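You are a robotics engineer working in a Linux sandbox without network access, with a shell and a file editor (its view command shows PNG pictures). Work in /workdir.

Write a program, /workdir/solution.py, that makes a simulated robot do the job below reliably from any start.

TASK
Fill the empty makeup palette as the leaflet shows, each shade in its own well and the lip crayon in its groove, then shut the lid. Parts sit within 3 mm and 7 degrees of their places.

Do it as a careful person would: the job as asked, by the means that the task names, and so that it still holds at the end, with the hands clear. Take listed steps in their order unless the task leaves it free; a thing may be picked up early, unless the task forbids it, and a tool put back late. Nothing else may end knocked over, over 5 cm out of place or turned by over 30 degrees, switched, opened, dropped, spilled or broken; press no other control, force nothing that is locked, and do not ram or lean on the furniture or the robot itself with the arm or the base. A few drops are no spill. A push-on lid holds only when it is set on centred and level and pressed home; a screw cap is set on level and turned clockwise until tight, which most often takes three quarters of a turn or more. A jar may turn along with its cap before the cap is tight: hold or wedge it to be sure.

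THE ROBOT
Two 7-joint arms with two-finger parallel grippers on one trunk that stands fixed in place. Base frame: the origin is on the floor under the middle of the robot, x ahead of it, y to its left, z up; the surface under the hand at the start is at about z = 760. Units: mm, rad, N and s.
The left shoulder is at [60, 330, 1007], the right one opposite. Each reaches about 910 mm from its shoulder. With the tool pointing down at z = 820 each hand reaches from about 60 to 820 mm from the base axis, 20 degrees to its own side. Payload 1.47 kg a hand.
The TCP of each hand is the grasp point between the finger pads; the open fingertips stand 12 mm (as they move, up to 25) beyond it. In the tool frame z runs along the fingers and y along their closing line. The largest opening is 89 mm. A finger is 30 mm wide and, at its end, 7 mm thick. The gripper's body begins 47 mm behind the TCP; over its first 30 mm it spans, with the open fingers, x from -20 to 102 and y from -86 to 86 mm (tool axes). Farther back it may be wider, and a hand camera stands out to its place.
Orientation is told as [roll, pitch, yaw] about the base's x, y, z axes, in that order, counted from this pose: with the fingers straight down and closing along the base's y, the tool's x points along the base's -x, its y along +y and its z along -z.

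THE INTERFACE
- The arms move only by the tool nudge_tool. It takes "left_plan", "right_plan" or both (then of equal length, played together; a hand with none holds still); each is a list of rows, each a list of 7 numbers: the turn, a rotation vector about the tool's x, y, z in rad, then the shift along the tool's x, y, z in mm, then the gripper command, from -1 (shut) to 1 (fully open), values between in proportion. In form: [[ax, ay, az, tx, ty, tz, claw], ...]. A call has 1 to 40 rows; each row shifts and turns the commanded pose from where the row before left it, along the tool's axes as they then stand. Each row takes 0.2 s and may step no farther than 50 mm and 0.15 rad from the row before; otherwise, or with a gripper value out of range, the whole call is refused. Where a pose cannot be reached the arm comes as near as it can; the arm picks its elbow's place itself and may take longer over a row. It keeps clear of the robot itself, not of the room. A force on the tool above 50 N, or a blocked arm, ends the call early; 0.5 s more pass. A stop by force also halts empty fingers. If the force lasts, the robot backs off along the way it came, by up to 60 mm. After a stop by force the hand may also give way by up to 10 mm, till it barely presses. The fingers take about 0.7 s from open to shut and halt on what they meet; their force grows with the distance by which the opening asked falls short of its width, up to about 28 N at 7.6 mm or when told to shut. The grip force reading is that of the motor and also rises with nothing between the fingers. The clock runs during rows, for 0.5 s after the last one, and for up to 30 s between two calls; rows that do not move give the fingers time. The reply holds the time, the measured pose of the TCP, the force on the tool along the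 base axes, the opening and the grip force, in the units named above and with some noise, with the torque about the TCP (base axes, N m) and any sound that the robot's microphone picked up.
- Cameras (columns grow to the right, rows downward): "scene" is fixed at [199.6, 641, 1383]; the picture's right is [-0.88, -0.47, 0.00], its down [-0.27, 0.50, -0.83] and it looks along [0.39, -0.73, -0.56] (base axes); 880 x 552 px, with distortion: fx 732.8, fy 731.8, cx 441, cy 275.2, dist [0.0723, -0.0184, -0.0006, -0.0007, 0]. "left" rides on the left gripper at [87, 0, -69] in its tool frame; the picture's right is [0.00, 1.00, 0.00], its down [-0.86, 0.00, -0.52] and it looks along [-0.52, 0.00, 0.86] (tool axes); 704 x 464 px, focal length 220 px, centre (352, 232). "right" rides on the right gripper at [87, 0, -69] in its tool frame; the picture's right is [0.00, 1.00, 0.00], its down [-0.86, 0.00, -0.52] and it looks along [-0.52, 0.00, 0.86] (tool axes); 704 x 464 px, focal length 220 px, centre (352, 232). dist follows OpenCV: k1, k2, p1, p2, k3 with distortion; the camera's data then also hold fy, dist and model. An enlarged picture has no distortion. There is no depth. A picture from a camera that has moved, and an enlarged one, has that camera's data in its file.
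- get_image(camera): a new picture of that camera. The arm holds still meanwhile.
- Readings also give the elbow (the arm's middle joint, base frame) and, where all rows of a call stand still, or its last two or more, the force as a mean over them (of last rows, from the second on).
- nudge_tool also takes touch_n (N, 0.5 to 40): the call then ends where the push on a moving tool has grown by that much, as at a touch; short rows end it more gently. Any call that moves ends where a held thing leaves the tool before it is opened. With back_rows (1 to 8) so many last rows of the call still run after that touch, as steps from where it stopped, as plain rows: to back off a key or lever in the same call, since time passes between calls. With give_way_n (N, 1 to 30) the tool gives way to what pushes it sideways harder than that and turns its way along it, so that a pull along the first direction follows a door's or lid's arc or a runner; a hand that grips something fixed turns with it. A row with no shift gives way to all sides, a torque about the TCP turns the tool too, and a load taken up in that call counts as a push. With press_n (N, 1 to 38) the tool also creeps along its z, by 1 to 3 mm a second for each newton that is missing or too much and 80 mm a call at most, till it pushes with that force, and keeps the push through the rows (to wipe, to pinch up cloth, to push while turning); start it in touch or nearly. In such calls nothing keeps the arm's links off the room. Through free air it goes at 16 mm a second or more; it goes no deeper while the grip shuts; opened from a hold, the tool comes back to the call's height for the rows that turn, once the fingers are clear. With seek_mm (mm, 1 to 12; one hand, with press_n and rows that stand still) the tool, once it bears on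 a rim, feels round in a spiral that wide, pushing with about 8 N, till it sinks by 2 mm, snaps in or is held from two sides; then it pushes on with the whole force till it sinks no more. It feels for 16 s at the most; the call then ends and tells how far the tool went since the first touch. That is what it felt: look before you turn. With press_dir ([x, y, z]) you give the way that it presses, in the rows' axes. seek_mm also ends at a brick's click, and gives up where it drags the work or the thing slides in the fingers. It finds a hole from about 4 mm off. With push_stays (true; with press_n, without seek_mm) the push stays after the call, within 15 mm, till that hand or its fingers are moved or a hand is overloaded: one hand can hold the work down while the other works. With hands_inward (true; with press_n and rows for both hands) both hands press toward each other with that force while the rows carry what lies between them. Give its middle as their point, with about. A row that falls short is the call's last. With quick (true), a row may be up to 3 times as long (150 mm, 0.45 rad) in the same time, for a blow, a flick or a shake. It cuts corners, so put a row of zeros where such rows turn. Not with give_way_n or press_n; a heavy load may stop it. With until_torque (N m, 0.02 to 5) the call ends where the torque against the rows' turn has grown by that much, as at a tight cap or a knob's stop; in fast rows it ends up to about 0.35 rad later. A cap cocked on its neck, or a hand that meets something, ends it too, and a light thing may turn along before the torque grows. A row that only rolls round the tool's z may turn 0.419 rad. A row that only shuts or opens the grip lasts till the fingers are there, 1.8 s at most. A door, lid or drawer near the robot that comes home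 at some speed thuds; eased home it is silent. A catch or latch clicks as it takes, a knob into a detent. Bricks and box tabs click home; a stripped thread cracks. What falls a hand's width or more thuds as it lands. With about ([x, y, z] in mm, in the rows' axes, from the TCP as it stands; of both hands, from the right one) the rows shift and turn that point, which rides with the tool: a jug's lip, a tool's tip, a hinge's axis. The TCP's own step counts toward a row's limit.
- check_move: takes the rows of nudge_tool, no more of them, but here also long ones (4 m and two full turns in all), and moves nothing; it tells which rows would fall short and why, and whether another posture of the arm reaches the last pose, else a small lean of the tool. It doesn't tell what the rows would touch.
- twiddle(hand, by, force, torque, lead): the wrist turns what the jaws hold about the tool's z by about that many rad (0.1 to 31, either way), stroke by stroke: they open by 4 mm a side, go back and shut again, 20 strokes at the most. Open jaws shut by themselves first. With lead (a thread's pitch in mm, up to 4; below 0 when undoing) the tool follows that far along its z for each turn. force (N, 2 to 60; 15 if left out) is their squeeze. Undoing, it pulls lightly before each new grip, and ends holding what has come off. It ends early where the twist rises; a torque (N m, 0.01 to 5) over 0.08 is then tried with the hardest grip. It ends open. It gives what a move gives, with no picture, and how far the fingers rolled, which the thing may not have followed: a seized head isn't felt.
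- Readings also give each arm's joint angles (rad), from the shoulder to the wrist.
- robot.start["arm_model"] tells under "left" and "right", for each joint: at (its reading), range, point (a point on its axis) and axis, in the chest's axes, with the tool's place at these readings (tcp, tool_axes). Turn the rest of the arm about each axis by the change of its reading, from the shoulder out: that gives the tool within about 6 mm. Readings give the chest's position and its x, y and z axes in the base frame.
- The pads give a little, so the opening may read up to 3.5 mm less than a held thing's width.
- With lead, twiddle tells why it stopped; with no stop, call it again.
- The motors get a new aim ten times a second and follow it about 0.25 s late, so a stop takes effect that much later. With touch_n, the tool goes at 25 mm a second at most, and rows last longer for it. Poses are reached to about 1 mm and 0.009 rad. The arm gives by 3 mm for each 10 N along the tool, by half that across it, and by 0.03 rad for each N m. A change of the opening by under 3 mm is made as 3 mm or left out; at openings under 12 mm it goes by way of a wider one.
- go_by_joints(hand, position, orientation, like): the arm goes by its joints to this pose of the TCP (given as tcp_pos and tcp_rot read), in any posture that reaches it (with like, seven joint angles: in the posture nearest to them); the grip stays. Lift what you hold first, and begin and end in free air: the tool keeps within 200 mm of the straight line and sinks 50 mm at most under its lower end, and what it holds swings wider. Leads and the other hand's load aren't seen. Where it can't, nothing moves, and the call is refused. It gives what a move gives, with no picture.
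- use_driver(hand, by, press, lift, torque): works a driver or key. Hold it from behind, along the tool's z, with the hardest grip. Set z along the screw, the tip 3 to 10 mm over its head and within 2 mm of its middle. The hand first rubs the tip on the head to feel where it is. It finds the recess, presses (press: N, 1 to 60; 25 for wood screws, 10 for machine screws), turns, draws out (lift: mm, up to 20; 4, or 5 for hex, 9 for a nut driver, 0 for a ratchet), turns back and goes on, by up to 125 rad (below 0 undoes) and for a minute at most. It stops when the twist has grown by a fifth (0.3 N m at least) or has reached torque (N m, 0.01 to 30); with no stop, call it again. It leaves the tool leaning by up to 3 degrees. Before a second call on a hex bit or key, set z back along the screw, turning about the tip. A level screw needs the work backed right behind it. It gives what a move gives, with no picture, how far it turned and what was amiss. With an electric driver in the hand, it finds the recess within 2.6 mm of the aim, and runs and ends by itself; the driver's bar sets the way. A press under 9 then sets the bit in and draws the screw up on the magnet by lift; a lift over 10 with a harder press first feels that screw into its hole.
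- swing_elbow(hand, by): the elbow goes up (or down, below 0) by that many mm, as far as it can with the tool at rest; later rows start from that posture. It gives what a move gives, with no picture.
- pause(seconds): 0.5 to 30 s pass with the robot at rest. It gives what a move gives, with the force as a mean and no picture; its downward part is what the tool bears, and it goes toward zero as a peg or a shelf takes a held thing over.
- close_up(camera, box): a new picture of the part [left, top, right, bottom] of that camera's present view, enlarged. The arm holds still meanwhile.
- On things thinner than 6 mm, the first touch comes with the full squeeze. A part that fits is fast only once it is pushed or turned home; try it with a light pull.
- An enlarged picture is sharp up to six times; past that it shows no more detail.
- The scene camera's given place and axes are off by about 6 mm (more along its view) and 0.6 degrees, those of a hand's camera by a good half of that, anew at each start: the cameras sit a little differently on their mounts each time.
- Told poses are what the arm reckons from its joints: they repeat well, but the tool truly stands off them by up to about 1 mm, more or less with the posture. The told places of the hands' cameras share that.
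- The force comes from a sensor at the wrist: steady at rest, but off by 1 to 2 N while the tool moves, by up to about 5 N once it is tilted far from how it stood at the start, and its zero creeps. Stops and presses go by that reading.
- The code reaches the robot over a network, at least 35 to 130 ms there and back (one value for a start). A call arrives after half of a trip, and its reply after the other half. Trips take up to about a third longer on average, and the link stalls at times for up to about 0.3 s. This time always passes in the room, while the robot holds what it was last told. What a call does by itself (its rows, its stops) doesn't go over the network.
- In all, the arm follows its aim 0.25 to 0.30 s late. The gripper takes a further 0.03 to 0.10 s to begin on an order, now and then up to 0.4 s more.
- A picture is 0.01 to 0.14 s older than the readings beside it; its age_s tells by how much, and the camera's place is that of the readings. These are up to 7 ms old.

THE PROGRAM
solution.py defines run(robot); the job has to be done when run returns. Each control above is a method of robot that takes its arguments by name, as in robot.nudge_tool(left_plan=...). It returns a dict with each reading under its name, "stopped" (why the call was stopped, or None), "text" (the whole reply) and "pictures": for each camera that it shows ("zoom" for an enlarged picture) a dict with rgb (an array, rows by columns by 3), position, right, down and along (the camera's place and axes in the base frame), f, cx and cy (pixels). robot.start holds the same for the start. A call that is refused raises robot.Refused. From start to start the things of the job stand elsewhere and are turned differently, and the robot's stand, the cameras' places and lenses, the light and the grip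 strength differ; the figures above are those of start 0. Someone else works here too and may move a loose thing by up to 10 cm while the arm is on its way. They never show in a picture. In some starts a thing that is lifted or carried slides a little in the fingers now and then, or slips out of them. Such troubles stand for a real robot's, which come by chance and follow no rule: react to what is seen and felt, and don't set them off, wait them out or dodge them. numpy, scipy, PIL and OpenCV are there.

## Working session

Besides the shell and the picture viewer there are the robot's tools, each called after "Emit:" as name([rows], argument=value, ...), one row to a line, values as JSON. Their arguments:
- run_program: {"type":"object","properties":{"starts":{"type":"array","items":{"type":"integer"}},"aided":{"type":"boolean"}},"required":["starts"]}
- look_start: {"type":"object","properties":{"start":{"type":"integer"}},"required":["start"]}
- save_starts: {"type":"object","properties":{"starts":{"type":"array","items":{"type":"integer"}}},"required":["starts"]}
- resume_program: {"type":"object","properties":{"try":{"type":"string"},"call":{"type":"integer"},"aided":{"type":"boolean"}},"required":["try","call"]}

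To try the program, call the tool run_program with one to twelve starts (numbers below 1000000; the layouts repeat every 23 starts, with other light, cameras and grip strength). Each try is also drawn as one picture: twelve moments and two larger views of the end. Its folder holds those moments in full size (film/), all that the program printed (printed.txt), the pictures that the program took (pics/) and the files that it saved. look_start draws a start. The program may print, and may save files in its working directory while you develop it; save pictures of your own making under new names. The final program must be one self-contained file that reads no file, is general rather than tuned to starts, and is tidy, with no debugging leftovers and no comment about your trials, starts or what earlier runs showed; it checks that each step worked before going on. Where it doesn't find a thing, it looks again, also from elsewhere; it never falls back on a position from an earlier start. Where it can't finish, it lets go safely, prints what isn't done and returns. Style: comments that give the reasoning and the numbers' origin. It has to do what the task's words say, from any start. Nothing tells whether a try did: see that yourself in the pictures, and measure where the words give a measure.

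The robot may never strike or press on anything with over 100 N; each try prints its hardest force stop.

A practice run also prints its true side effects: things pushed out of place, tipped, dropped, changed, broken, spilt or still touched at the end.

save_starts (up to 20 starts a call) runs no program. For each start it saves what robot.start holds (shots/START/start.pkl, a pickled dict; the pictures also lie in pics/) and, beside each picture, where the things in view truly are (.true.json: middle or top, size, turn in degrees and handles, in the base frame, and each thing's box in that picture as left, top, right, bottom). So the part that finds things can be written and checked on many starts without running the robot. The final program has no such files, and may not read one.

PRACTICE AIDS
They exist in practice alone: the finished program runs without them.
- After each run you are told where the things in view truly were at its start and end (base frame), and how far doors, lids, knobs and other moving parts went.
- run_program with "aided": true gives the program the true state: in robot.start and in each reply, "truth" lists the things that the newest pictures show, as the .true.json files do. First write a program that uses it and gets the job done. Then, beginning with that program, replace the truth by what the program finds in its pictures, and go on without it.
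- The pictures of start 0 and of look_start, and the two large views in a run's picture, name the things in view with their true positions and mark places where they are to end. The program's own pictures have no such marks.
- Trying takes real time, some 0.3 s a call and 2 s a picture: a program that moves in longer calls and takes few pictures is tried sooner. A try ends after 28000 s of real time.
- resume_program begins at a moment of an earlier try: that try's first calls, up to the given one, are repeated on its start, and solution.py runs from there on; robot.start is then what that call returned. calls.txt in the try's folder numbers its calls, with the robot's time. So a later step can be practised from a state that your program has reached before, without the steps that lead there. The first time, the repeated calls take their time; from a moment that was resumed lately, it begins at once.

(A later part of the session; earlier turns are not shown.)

```bash
cd /workdir; wc -l src/*.py; cat build.sh; cat src/a_head.py src/b_fit.py
```

```text
  126 src/a_head.py
  242 src/b_fit.py
  247 src/c_find.py
   56 src/d_leaflet.py
  325 src/e_plan.py
  113 src/f_arm.py
  215 src/g_scene.py
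  307 src/h_job.py
 1631 total
#!/bin/sh
cat src/[a-z]_*.py > core.py
cp core.py solution.py
"""Fill the makeup palette as its leaflet shows, then shut the lid.

The hand cameras do all the seeing. Each thing is found by fitting its known outline to a picture;
the palette doubles as the target that calibrates the cameras' mounts. A part is measured again in
the fingers, in the same picture as its well, so that the errors of arm and camera cancel where the
fit is tight. Every move is first checked against a box model of the hand and the room.

Units are mm, rad and N. A pose is a 4 x 4 matrix, in the base frame unless said otherwise.
"""
import collections
import functools
import itertools

import cv2
import numpy as np
from scipy.optimize import least_squares, linear_sum_assignment
from scipy.sparse.csgraph import dijkstra
from scipy.spatial.transform import Rotation

# ---------------------------------------------------------------------------------------------
# The things, as measured in enlarged pictures
# ---------------------------------------------------------------------------------------------

TABLE = 760.0               # given with the task
BOARD = TABLE + 6           # the palette and most parts lie on a 6 mm board
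DECK = BOARD + 14           # the palette's dark top

# The palette's frame: origin in the middle of the deck, x toward the hinge, z up.
CASE_HALF = (64.0, 116.0)
WELL_DEPTH = 6.0
PLAY = 0.6                  # between a part and each wall of its well
HINGE_X = 66.0
LID_LENGTH = 130.0          # from the hinge to the front edge
LID_THICKNESS = 12.0
TAB_LENGTH = 12.0           # the tab stands out from the middle of the front edge
TAB_HALF = 18.0
LID_OPEN = np.radians(120)  # against its stop
LID_UPRIGHT = np.radians(85)    # here its weight is right over the hinge

# Half sizes of the parts. A part's frame has its origin in the middle and z up; the crayon lies along y.
HALF = {"square": (15.0, 15.0, 7.0), "round": (18.0, 18.0, 7.0), "crayon": (7.0, 47.5, 7.0)}
FILLET = 1.1                # radius of the parts' rounded edges
LINE = {"square": 12.6, "round": 15.8}      # from a pan's axis to the silver line on its top
LINE_Z = 7.25               # that line is a wire which stands a little proud
BAND = 4.1                  # half the width of the gold band round the crayon's middle

# Kind and middle of each well, in the order of the leaflet's steps: hinge row, front row, blushes, crayon.
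COLUMNS = (88.0, 46.0, 4.0, -38.0)
WELLS = ([("square", 35.0, y) for y in COLUMNS] + [("square", -11.0, y) for y in COLUMNS]
         + [("round", 35.0, -85.0), ("round", -11.0, -85.0), ("crayon", -46.0, 25.0)])

# The leaflet leans back on its stand. Its frame is that of its drawing "from above", laid like the palette's.
LEAFLET_LEAN = np.radians(31)
DRAWING_SCALE = 0.393
DRAWING_Z = TABLE + 62
LEAFLET_BOX = ((-75, -62, -25), (240, 366, 0))


# ---------------------------------------------------------------------------------------------
# Poses
# ---------------------------------------------------------------------------------------------

EX, EY, EZ = np.eye(3)


def frame(position=(0, 0, 0), axes=np.eye(3)):
    pose = np.eye(4)
    pose[:3, :3], pose[:3, 3] = axes, position
    return pose


def turn(vector):
    """The rotation matrix of a rotation vector."""
    return cv2.Rodrigues(np.asarray(vector, float))[0]


def turn_vector(axes):
    return Rotation.from_matrix(axes).as_rotvec()


def level(x, y, z, yaw=0.0):
    return frame((x, y, z), turn(yaw * EZ))


def inverse(pose):
    return frame(-pose[:3, 3] @ pose[:3, :3], pose[:3, :3].T)


def apply(pose, points):
    return np.asarray(points, float) @ pose[:3, :3].T + pose[:3, 3]


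def shifted(pose, by):
    return frame(pose[:3, 3] + by, pose[:3, :3])


def unit(vectors):
    return vectors / np.maximum(np.linalg.norm(vectors, axis=-1, keepdims=True), 1e-9)


def wrap(angle, period=2 * np.pi):
    return (angle + period / 2) % period - period / 2


def yaw_of(pose):
    return np.arctan2(pose[1, 0], pose[0, 0])


def tilt_of(pose):
    return np.arccos(np.clip(pose[2, 2], -1, 1))


def gap(a, b):
    """The level distance between two poses."""
    return np.linalg.norm(a[:2, 3] - b[:2, 3])


def seat_of(case, well):
    """The pose of a part that sits in this well."""
    kind, x, y = WELLS[well]
    return case @ frame((x, y, HALF[kind][2] - WELL_DEPTH))


def lid_pose(case, angle):
    """The lid's frame: origin on the hinge, x from the tab toward the hinge, z out through the glass."""
    return case @ frame((HINGE_X, 0, 0), turn(angle * EY))


# ---------------------------------------------------------------------------------------------
# Pictures, and fitting outlines to them
# ---------------------------------------------------------------------------------------------

class View:
    """A hand camera's picture. `mount` is the camera's true pose in the frame of its told one."""

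    def __init__(self, picture, mount):
        axes = np.column_stack([picture[name] for name in ("right", "down", "along")])
        self.told = frame(picture["position"], Rotation.from_matrix(axes).as_matrix())
        self.pose = self.told @ mount
        self.f = picture["f"]
        self.centre = np.array([picture["cx"], picture["cy"]]) - 0.5
        self.rgb = np.asarray(picture["rgb"], np.float32)
        # In logarithms an edge is about as strong in the shade as in the sun; the 25 grey levels
        # keep the grain of dark places down.
        self.log = cv2.GaussianBlur(np.log(self.rgb + 25), (0, 0), 0.7)

    @property
    def eye(self):
        return self.pose[:3, 3]

    def project(self, points):
        local = (points - self.eye) @ self.pose[:3, :3]
        return local[..., :2] / np.maximum(local[..., 2:], 1.0) * self.f + self.centre

    def scale(self, points):
        """Pixels per mm at these points."""
        return self.f / np.maximum((points - self.eye) @ self.pose[:3, 2], 1.0)

    def on_plane(self, pixels, plane):
        """Where these pixels' rays meet the xy plane of a pose, in that pose's x and y."""
        camera = inverse(plane) @ self.pose
        rays = np.c_[(pixels - self.centre) / self.f, np.ones(len(pixels))] @ camera[:3, :3].T
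        return camera[:2, 3] - rays[:, :2] * camera[2, 3] / rays[:, 2:]

    def flattened(self, plane, half, step):
        """The picture as it lies on the xy plane of a pose: rows go with x, columns with y."""
        x, y = (np.arange(-h, h + step / 2, step) for h in half)
        points = apply(plane, np.stack([*np.meshgrid(x, y, indexing="ij"), np.zeros((len(x), len(y)))], -1))
        blur = 0.4 * step * self.scale(plane[:3, 3])
        image = cv2.GaussianBlur(self.log, (0, 0), min(blur, 4.0)) if blur > 0.7 else self.log
        return sample(image, self.project(points)), points


def sample(image, pixels):
    """The image at a 2-D array of pixel places; NaN outside it."""
    return cv2.remap(image, pixels.astype(np.float32), None, cv2.INTER_LINEAR,
                     borderMode=cv2.BORDER_CONSTANT, borderValue=(np.nan,) * 3)


# What an outline's point looks like: a step of any colour, one from dark to light, the end of something
# red, or a thin line.
LOOKS = STEP, RISE, RED_END, THIN_LINE = range(4)
FAINTEST = np.array([0.05, 0.07, 0.09, 0.035])  # of each, in log colour: about three times the grain


def redness(log):
    """High for pure reds, and about zero or less for wood, gold, orange and purple."""
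    red, green, blue = np.moveaxis(log, -1, 0)
    return red - np.maximum(green, blue) - np.maximum(green - blue, 0)


def strength(look, before, at, after):
    """How much three colours in a row have this look."""
    step = np.linalg.norm(after - before, axis=-1)
    if look == STEP:
        return step
    if look == RISE:
        return (after - before).mean(-1)
    if look == RED_END:
        return redness(before) - redness(after)
    return np.linalg.norm(at - (before + after) / 2, axis=-1) - step / 2


def ring(kind, half, count, share=0.8):
    """Points round a circle or a rectangle (sparing its corners) at z = 0, with their outward normals."""
    if kind == "round":
        angles = np.arange(count) * 2 * np.pi / count
        out = np.c_[np.cos(angles), np.sin(angles), np.zeros(count)]
        return out * half[0], out
    points, out = [], []
    for axis, side in itertools.product((0, 1), (-1, 1)):
        normal, along = np.eye(3)[axis] * side, np.eye(3)[1 - axis]
        for t in np.linspace(-share, share, max(4, round(count / 2 * half[1 - axis] / (half[0] + half[1])))):
            points.append(normal * half[axis] + along * t * half[1 - axis])
            out.append(normal)
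    return np.array(points), np.array(out)


def silhouette(points, tangents, face_a, face_b, eye, look=STEP):
    """Of points on a rounded edge between two faces, those that bound the body as seen from `eye`."""
    sight = eye - points
    across = unit(np.cross(tangents, sight))
    across *= np.sign((across * (face_a + face_b)).sum(1))[:, None]
    seen = ((sight * face_a).sum(1) > 0) != ((sight * face_b).sum(1) > 0)
    return (points + FILLET * across)[seen], tangents[seen], across[seen], look


# An outline is a function of the eye's place in the thing's frame. It gives groups of
# (points, tangents, directions across the edge, look).

def pan_outline(kind):
    half = np.array(HALF[kind]) - FILLET
    line, line_out = ring(kind, (LINE[kind],) * 2, 64, 0.85)
    rim, out = ring(kind, half, 48)
    along, up = np.cross(EZ, out), np.tile(EZ, (len(rim), 1))

    def outline(eye):
        return [(line + LINE_Z * EZ, np.cross(EZ, line_out), line_out, THIN_LINE),
                silhouette(rim + half[2] * EZ, along, out, up, eye),
                silhouette(rim - half[2] * EZ, along, out, -up, eye)]
    return outline


def crayon_outline(eye):
    radius, half_length, _ = HALF["crayon"]
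    toward = unit(eye * (1, 0, 1))
    sideways = np.cross(EY, toward)
    grazing = radius / np.linalg.norm(eye * (1, 0, 1))
    spine = np.outer(np.outer((-1, 1), np.linspace(BAND + 2, half_length - 4, 14)), EY)
    angles = np.arange(40) * np.pi / 20
    angles = angles[np.abs(np.sin(angles)) < 0.8]
    around = np.outer(np.cos(angles), toward) + np.outer(np.sin(angles), sideways)
    near = around[around @ toward > 0]
    groups = []
    for side in (-1, 1):
        # The lacquer turns pale where it is seen at a grazing angle: on the last 0.25 mm of each
        # flank, and on an end that is seen nearly edge-on.
        out = np.tile(grazing * toward + side * np.sqrt(1 - grazing ** 2) * sideways, (len(spine), 1))
        groups.append((spine + (radius - 0.25) * out, np.tile(EY, (len(spine), 1)), out, RED_END))
        endways = np.tile(side * EY, (len(around), 1))
        if not 0 < unit(eye - side * half_length * EY) @ endways[0] < 0.2:
            rim = around * (radius - FILLET) + (half_length - FILLET) * endways
            groups.append(silhouette(rim, np.cross(EY, around), around, endways, eye, RED_END))
        groups.append((near * radius + side * BAND * EY, np.cross(EY, near), -endways[:len(near)], RED_END))
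    return groups


def case_outline(filled=()):
    """The rims of the empty wells' light floors, and the deck's free edges."""
    rims = [(ring(kind, np.add(HALF[kind], PLAY), 96 if kind == "crayon" else 40, 0.75), (x, y, 0))
            for well, (kind, x, y) in enumerate(WELLS) if well not in filled]
    points = np.vstack([rim + middle for (rim, _), middle in rims] or [np.empty((0, 3))])
    inward = -np.vstack([out for (_, out), _ in rims] or [np.empty((0, 3))])
    edge, out = ring("square", np.subtract(CASE_HALF, 0.3), 120, 0.95)   # inside the thin copper shell
    edge, out = edge[out[:, 0] < 0.5], out[out[:, 0] < 0.5]

    def outline(eye):
        # Where a well's dark wall faces the eye, the light floor begins at the wall's foot.
        # Seen at a grazing angle the wall shines, and is left out.
        facing = (unit(eye - points) * inward).sum(1)
        rim = points - np.outer(facing > 0, (WELL_DEPTH - 0.5) * EZ)
        plain = (facing < 0) | (facing > 0.2)
        return [(rim[plain], np.cross(EZ, inward[plain]), inward[plain], RISE),
                (edge, np.cross(EZ, out), out, RISE)]
    return outline


OUTLINES = {"square": pan_outline("square"), "round": pan_outline("round"), "crayon": crayon_outline}


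class Matches:
    """Where the points of an outline show in a picture, searched up to `reach` mm across the edge."""

    def __init__(self, view, outline, pose, reach, hiding=()):
        groups = outline(apply(inverse(pose), view.eye))
        seen = in_sight(apply(pose, np.vstack([group[0] for group in groups])), view.eye, hiding)
        self.points, tangents, across = (np.vstack([group[i] for group in groups])[seen] for i in range(3))
        self.look = np.concatenate([np.full(len(group[0]), group[3]) for group in groups])[seen]
        self.view = view
        world = apply(pose, self.points)
        pixels, self.scale = view.project(world), view.scale(world)
        along = unit(view.project(apply(pose, self.points + tangents)) - pixels)
        self.normals = along[:, ::-1] * (1, -1)
        outward = view.project(apply(pose, self.points + across)) - pixels
        self.normals *= np.where((outward * self.normals).sum(1) < 0, -1, 1)[:, None]

        shares = np.linspace(-1, 1, 41)
        offsets = np.outer(np.maximum(reach * self.scale, 2.0), shares)
        # Neighbours are compared just outside the 0.8 mm line, or across an edge's blur.
        span = np.where(self.look == THIN_LINE, np.maximum(0.8 * self.scale, 2.0), 1.3)[:, None]

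        def colours(at):
            places = pixels[:, None] + at[..., None] * self.normals[:, None]
            return np.mean([sample(view.log, places + t * along[:, None]) for t in (-1.5, 0, 1.5)], axis=0)

        profile = colours(offsets - span), colours(offsets), colours(offsets + span)
        response = np.choose(self.look[:, None], [strength(look, *profile) for look in LOOKS])
        self.in_view = ~np.isnan(response).any(1)
        response = np.nan_to_num(response)
        peak = np.zeros_like(response, bool)
        peak[:, 1:-1] = (response[:, 1:-1] >= response[:, :-2]) & (response[:, 1:-1] > response[:, 2:])
        peak &= response > FAINTEST[self.look][:, None]
        # A near peak wins over a far one unless that is much stronger.
        best = (peak * np.sqrt(np.abs(response)) * (1 - 0.5 * shares ** 2)).argmax(1)
        self.found = peak.any(1) & self.in_view
        self.pixels = pixels + offsets[np.arange(len(best)), best][:, None] * self.normals

    def errors(self, pose):
        """How far each point lies from its match, in mm."""
        off = self.view.project(apply(pose, self.points)) - self.pixels
        return (off * self.normals).sum(1) / self.scale

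    def hits(self, pose):
        """Which points lie on their matches."""
        return self.found & (np.abs(self.errors(pose)) < np.maximum(0.4, 0.9 / self.scale))

    def share(self, pose, look):
        return self.hits(pose)[self.look == look].mean()


def moved(pose, change):
    """The pose after a shift and a turn, both in its own axes."""
    return pose @ frame(change[:3], turn(change[3:]))


def solve(errors, pose, prior, spread, noise):
    """Robust Gauss-Newton on a pose. `spread` is how far each of its six numbers may be from `prior`."""
    probes = np.diag([1e-2] * 3 + [1e-4] * 3)
    for _ in range(4):
        error = errors(pose)
        slope = np.column_stack([(errors(moved(pose, probe)) - error) / probe.sum() for probe in probes])
        # Neighbouring points share their errors, so each counts as no better than 0.5 mm.
        weight = 1 / (1 + (error / noise) ** 2) / max(noise, 0.5) ** 2
        off = inverse(prior) @ pose
        off = np.r_[off[:3, 3], cv2.Rodrigues(off[:3, :3].copy())[0].ravel()]
        firmness = 1 / np.square(spread)
        pose = moved(pose, -np.linalg.solve(slope.T * weight @ slope + np.diag(firmness),
                                            slope.T @ (weight * error) + firmness * off))
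    return pose


def fit(view, outline, pose, spread, reaches, prior=None, hiding=()):
    """Fit an outline to a picture with ever narrower searches. Gives the pose and the last matches."""
    prior = pose if prior is None else prior
    for reach in reaches:
        matches = Matches(view, outline, pose, reach, hiding)
        pose = solve(lambda p: matches.errors(p)[matches.found], pose, prior, spread, reach / 4)
    return pose, matches
```

```bash
cd /workdir; cat src/c_find.py src/d_leaflet.py
```

```text
# ---------------------------------------------------------------------------------------------
# Finding the palette
# ---------------------------------------------------------------------------------------------

LYING = (20, 20, 0.02, 1e-4, 1e-4, 0.3)     # spread of a pose that can only slide and turn on the board


def best_match(image, draw, angles):
    """Correlate an image with draw(angle) = (template, mask). Gives (score, row, column, angle)."""
    best = (-1.0, 0, 0, 0.0)
    for angle in angles:
        template, mask = draw(angle)
        template = (template - template[mask].mean()) * mask
        mask = mask.astype(np.float32)
        total, power, product = (cv2.filter2D(a, -1, b, borderType=cv2.BORDER_CONSTANT)
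                                 for a, b in ((image, mask), (image ** 2, mask), (image, template)))
        # The floor under the variance keeps blank places from scoring.
        variance = np.maximum(power - total ** 2 / mask.sum(), 0) + 0.03 ** 2 * mask.sum()
        score = product / np.sqrt(variance * (template ** 2).sum())
        row, column = np.unravel_index(score.argmax(), score.shape)
        best = max(best, (float(score[row, column]), row, column, angle))
    return best


def turned_grid(radius, step, angle):
    """A square grid of places, as x and y in a frame that is turned by this angle."""
    axis = np.arange(-round(radius / step), round(radius / step) + 1) * step
    x, y = np.meshgrid(axis, axis, indexing="ij")
    return x * np.cos(angle) + y * np.sin(angle), y * np.cos(angle) - x * np.sin(angle)


def inside_well(well, x, y, margin):
    kind, at_x, at_y = WELLS[well]
    if kind == "round":
        return np.hypot(x - at_x, y - at_y) < HALF[kind][0] + margin
    return (np.abs(x - at_x) < HALF[kind][0] + margin) & (np.abs(y - at_y) < HALF[kind][1] + margin)


def search_case(view, filled=(), angles=np.radians(np.arange(0, 360, 4))):
    """The palette's rough pose: the place that best looks like a dark deck with light wells."""
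    step = 3.0
    flat, points = view.flattened(frame((620, 0, DECK - 2)), (330, 420), step)
    grey = flat.mean(-1)
    grey = np.where(np.isnan(grey), np.nanmedian(grey), grey)
    grey = np.clip(grey - cv2.GaussianBlur(grey, (0, 0), 25 / step), -0.4, 0.4)

    def draw(angle):
        x, y = turned_grid(140, step, angle)
        mask = (np.abs(x + 4) < CASE_HALF[0] + 4) & (np.abs(y) < CASE_HALF[1] + 8)
        light = (x < -CASE_HALF[0]) | (np.abs(y) > CASE_HALF[1])
        for well in range(len(WELLS)):
            light |= inside_well(well, x, y, 0)
            if well in filled:
                mask &= ~inside_well(well, x, y, 3)
        return light.astype(np.float32), mask

    _, row, column, angle = best_match(grey, draw, angles)
    return level(*points[row, column, :2], DECK, angle)


def fit_case(view, rough, filled=(), spread=LYING, reaches=(10, 7, 4, 2, 1.2, 0.8), hiding=()):
    """The palette's pose from a rough one, or None where too little of its outline is there."""
    pose, matches = fit(view, case_outline(filled), rough, spread, reaches, hiding=hiding)
    hits = matches.hits(pose)
    lengthwise = np.abs(unit(view.project(apply(pose, matches.points + EX)) - matches.pixels)
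                        * matches.normals).sum(1) > 0.7
    enough = min((hits & lengthwise).sum(), (hits & ~lengthwise).sum()) >= 8
    return pose if enough and hits.sum() > 0.45 * matches.in_view.sum() else None


def calibrate(sightings, case):
    """The palette's pose and each camera's mount, from pictures with the hands placed and turned differently.

    `sightings` maps each hand to its pairs of (told camera pose, palette's pose in that camera's frame).
    The deck is known to be level and at DECK.
    """
    hands = list(sightings)
    corners = np.array([(x, y, 0) for x in (-45, 45) for y in (-90, 90)])
    spread = np.tile([2.5] * 3 + [0.004] * 3, len(hands))   # the mounts' stated scatter, for each axis

    def unpack(numbers):
        mounts = {hand: moved(np.eye(4), numbers[3 + 6 * i:9 + 6 * i]) for i, hand in enumerate(hands)}
        return case @ level(numbers[0], numbers[1], 0, numbers[2]), mounts

    def errors(numbers):    # in mm, which is about how truly the arm knows its pose
        pose, mounts = unpack(numbers)
        return np.concatenate([(apply(told @ mounts[hand] @ seen, corners) - apply(pose, corners)).ravel()
                               for hand in hands for told, seen in sightings[hand]] + [numbers[3:] / spread])

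    best = least_squares(errors, np.zeros(3 + 6 * len(hands)), loss="soft_l1", x_scale="jac")
    return unpack(best.x)


# ---------------------------------------------------------------------------------------------
# Finding the parts
# ---------------------------------------------------------------------------------------------

class Part:
    """A pan or the crayon where it was last seen."""

    def __init__(self, kind, pose, colour, quality):
        self.kind, self.pose, self.quality = kind, pose, quality
        # A colour that sunlight has burnt out tells little.
        self.shade, self.weight = shade(colour), 1.0 if max(colour) < 245 else 0.1
        self.colour = colour

    def absorb(self, seen):
        """Take in a new sighting of the same part."""
        DUMP2.append((id(self), self.colour, seen.colour, seen.pose[:3, 3]))
        self.pose, self.weight = seen.pose, self.weight + seen.weight
        self.shade = self.shade + (seen.shade - self.shade) * seen.weight / self.weight


ANYHOW = (20, 20, 8, 0.3, 0.3, 2.0)     # spread of a loose part's pose: it may lean on the board's edge


def trace_line(view, top):
    """Pixels of the first thin line met on rays from the middle of `top`, with their angles and radii."""
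    angles = np.arange(72) * np.pi / 36
    radii = np.arange(3.0, 26.0, 0.2)
    out = np.c_[np.cos(angles), np.sin(angles), np.zeros(len(angles))]
    pixels = view.project(apply(top, out[:, None] * radii[:, None]))
    colours = sample(view.log, pixels)
    span = int(np.ceil(max(1.0, 2.2 / view.scale(top[:3, 3])) / 0.2))
    response = np.nan_to_num(strength(THIN_LINE, colours[:, :-2 * span], colours[:, span:-span], colours[:, 2 * span:]))
    response = cv2.GaussianBlur(response, (5, 1), 0)
    floor = np.maximum(FAINTEST[THIN_LINE], 0.25 * response.max(1, keepdims=True))
    peak = (response > floor) & (response >= cv2.dilate(response, np.ones((1, 7), np.uint8)))
    rays = np.flatnonzero(peak.any(1))
    first = peak.argmax(1)[rays] + span
    return pixels[rays, first], angles[rays], radii[first]


def fit_pan(view, rough, kinds=("square", "round"), spread=ANYHOW, hiding=()):
    """The pan whose top covers the middle of the top of `rough`, as a Part, or None."""
    to_top = frame(LINE_Z * EZ)
    pixels, _, _ = trace_line(view, rough @ to_top)
    if len(pixels) < 30:
        return None
    # Tracing again from the line's own middle spreads the points evenly round it.
    middle = np.percentile(view.on_plane(pixels, rough @ to_top), (12, 88), axis=0).mean(0)
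    centred = rough @ frame((*middle, 0))
    pixels, angles, radii = trace_line(view, centred @ to_top)
    if len(pixels) < 30:
        return None
    bulge = np.clip(radii - np.median(radii), -3, 3) @ np.exp(4j * angles)
    best = None
    for kind in kinds:
        def errors(pose):
            at = view.on_plane(pixels, pose @ to_top)
            return (np.abs(at).max(1) if kind == "square" else np.linalg.norm(at, axis=1)) - LINE[kind]

        # A square's corners are where the traced line bulges.
        yaw = wrap(np.angle(bulge) / 4 + np.pi / 4, np.pi / 2) if kind == "square" and spread[5] > 0.5 else 0
        prior, pose = rough @ level(0, 0, 0, yaw), centred @ level(0, 0, 0, yaw)
        free = (*spread[:5], spread[5] if kind == "square" else 1e-3)
        for noise in (1.5, 0.5):
            pose = solve(errors, pose, prior, free, noise)
        if (np.abs(errors(pose)) < 0.7).sum() < 30:
            continue
        pose, matches = fit(view, OUTLINES[kind], pose, free, (1.2, 0.8, 0.6), prior, hiding)
        line, edge = matches.share(pose, THIN_LINE), matches.share(pose, STEP)
        if line > 0.6 and edge > 0.3 and (best is None or 2 * line + edge > best.quality):
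            patch = np.stack(np.meshgrid(*[np.linspace(-9, 9, 10)] * 2, [0]), -1)[:, :, 0]
            colour = np.nanmedian(sample(view.rgb, view.project(apply(pose @ to_top, patch))), axis=(0, 1))
            best = Part(kind, pose, colour, 2 * line + edge)
    return best


def search_pans(view, middle, half):
    """All pans whose middles lie in a rectangle of the table."""
    step = 0.5
    flat, points = view.flattened(frame((*middle, BOARD + 13)), np.add(half, 24), step)
    outside = np.isnan(flat).any(-1)
    smooth = cv2.GaussianBlur(np.nan_to_num(flat), (0, 0), 1.0)
    slope = np.sqrt(sum((cv2.Sobel(smooth, -1, *order) ** 2).sum(-1) for order in ((1, 0), (0, 1))))
    edges = (slope > 4 * np.median(slope[~outside])) if not outside.all() else outside
    count, labels, stats, _ = cv2.connectedComponentsWithStats(edges.astype(np.uint8))
    edges = (stats[:, cv2.CC_STAT_AREA] > 25)[labels] & edges | outside
    # A pan's top is a plain patch with room for a circle of 8 to 19 mm radius.
    room = cv2.distanceTransform((~edges).astype(np.uint8), cv2.DIST_L2, 5) * step
    peaks = (room >= cv2.dilate(room, np.ones((25, 25), np.uint8))) & (room > 7) & (room < 19)
    pans, tried = [], []
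    for place in points[peaks][np.argsort(-room[peaks])]:
        if (np.abs(place[:2] - middle) > half).any() or any(np.linalg.norm(place - p) < 8 for p in tried):
            continue
        tried.append(place)
        pan = fit_pan(view, frame(place - HALF["square"][2] * EZ))
        if pan and pan.quality > 2.5 and all(gap(pan.pose, other.pose) > 15 for other in pans):
            pans.append(pan)
    return pans


def fit_crayon(view, rough, spread=(10, 20, 4, 0.1, 1e-3, 0.3), hiding=()):
    """The crayon as a Part, or None."""
    # Its tilt is weakly seen, so that is set free only once the rest fits.
    pose, _ = fit(view, crayon_outline, rough, (*spread[:3], 0.01, *spread[4:]), (7, 5, 3), hiding=hiding)
    pose, matches = fit(view, crayon_outline, pose, spread, (3, 2, 1.2, 0.8, 0.6), rough, hiding)
    hits = matches.hits(pose)
    along = np.abs(matches.points[:, 1])
    band, end = np.isclose(along, BAND), along > HALF["crayon"][1] - 2
    # A highlight may run along the crayon, so the reddest of several lines counts.
    body = np.stack(np.meshgrid(np.linspace(-40, 40, 17), (-4, 0, 4), 0), -1)[:, :, 0, (1, 0, 2)]
    red = np.nan_to_num(redness(sample(view.log, view.project(apply(pose, body))))).max(0) > 0.35
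    if min(hits[~band & ~end].mean(), hits[band].mean(), red.mean()) < 0.55 or hits[end].sum() < 6:
        return None
    return Part("crayon", pose, (1, 1, 1), 3 * hits.mean())     # there is only one, so its shade doesn't matter


def rough_crayon(view, middle, half):
    """The pose of a red bar with no red round it near a rectangle of the table, or None."""
    step = 1.5
    flat, points = view.flattened(frame((*middle, BOARD + 7)), np.add(half, 60), step)
    red = np.clip(np.nan_to_num(redness(flat)) - 0.25, 0, 0.4).astype(np.float32)
    radius, half_length, _ = HALF["crayon"]

    def draw(angle):
        x, y = turned_grid(60, step, angle)
        bar = (np.abs(x) < radius) & (np.abs(y) < half_length)
        return bar.astype(np.float32), (np.abs(x) < radius + 9) & (np.abs(y) < half_length + 9)

    score, row, column, angle = best_match(red, draw, np.radians(np.arange(0, 180, 3)))
    return level(*points[row, column], angle) if score > 0.65 else None


def fit_part(view, kind, rough, spread=ANYHOW, hiding=()):
    """The part of this kind near a rough pose, or None."""
    if kind == "crayon":    # a roll about its own axis can't be seen
        return fit_crayon(view, rough, (*spread[:4], 1e-3, min(spread[5], 0.3)), hiding)
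    return fit_pan(view, rough, (kind,), spread, hiding)


def bare_board(view, case):
    """Places round the palette, and how far each is from anything but plain board."""
    step = 2.0
    flat, points = view.flattened(frame((case[0, 3] - 80, case[1, 3], BOARD)), (150, 290), step)
    # Shadows change the brightness but hardly the tint; pegs, parts and the board's rim make sharp steps.
    tint = np.exp(flat) - 24
    tint /= tint.mean(-1, keepdims=True)
    from_case = Solid(case, (-64, -116, -14), (64, 116, 0)).distances(points.reshape(-1, 3)).reshape(points.shape[:2])
    board = np.nanmedian(tint[(from_case > 15) & (from_case < 40)], axis=0)
    sharp = np.linalg.norm(flat - cv2.GaussianBlur(flat, (0, 0), 2.0), axis=-1)
    plain = (np.linalg.norm(tint - board, axis=-1) < 0.22) & (sharp < 0.1) & (from_case > 0)
    plain[[0, -1]] = plain[:, [0, -1]] = False
    return points, cv2.distanceTransform(plain.astype(np.uint8), cv2.DIST_L2, 5) * step


# ---------------------------------------------------------------------------------------------
# Reading the leaflet
# ---------------------------------------------------------------------------------------------

def drawing_outline(_eye):
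    edge, out = ring("square", np.multiply(CASE_HALF, DRAWING_SCALE), 72, 0.9)
    return [(edge, np.cross(EZ, out), out, RISE)]


def search_drawing(view, case):
    """The rough pose of the drawing "from above": an upright dark deck with coloured wells, on light paper."""
    step = 1.0

    def draw(angle):
        x, y = np.divide(turned_grid(56, step, angle), DRAWING_SCALE)
        wells = np.any([inside_well(well, x, y, -1) for well in range(len(WELLS))], axis=0)
        paper = (np.abs(x) > CASE_HALF[0]) | (np.abs(y) > CASE_HALF[1])
        return (paper + 0.6 * wells).astype(np.float32), (np.abs(x) < CASE_HALF[0] + 22) & (np.abs(y) < CASE_HALF[1] + 6)

    found = []
    for behind in range(100, 220, 20):
        plane = frame((case[0, 3] + behind, case[1, 3], DRAWING_Z), turn((LEAFLET_LEAN - np.pi / 2) * EY))
        flat, points = view.flattened(plane, (90, 260), step)
        bright = flat.max(-1)
        bright = np.where(np.isnan(bright), np.nanmedian(bright), bright)
        score, row, column, angle = best_match(bright, draw, np.radians((-4, 0, 4)))
        found.append((score, behind, frame(points[row, column], plane[:3, :3] @ turn(angle * EZ))))
    return max(found)[2]


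def read_drawing(view, rough):
    """The leaflet's pose and the colour of each pan's well, or None where the drawing isn't seen whole."""
    pose, matches = fit(view, drawing_outline, rough, (20, 20, 30, 0.1, 0.03, 0.1), (4, 3, 2, 1, 0.6))
    if matches.share(pose, RISE) < 0.7:
        return None
    patch = np.stack(np.meshgrid(*[np.linspace(-8, 8, 7)] * 2, [0]), -1)[:, :, 0]

    def seen(x, y):
        return sample(view.rgb, view.project(apply(pose, (patch + (x, y, 0)) * DRAWING_SCALE))).reshape(-1, 3)

    wells = np.array([seen(x, y) for _, x, y in WELLS[:10]])
    # A well is of one colour unless the lid's frame crosses it.
    if not np.log(wells + 25).std(1).max() < 0.1:
        return None
    # The bare paper above and below the drawing tells the colour of the light.
    paper = np.nanmedian(np.vstack([seen(x, y) for x in (-95, 95) for y in (-80, -40, 40, 80)]), axis=0)
    return pose, np.median(wells, axis=1) / paper


def shade(colour):
    """A colour as a point in the plane. Hue counts most: sunlight changes brightness and bleaches."""
    red, green, blue = np.asarray(colour, float) / max(colour)
    point = np.array([red - (green + blue) / 2, (green - blue) * np.sqrt(0.75)])
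    return point / (np.linalg.norm(point) + 0.15)
```

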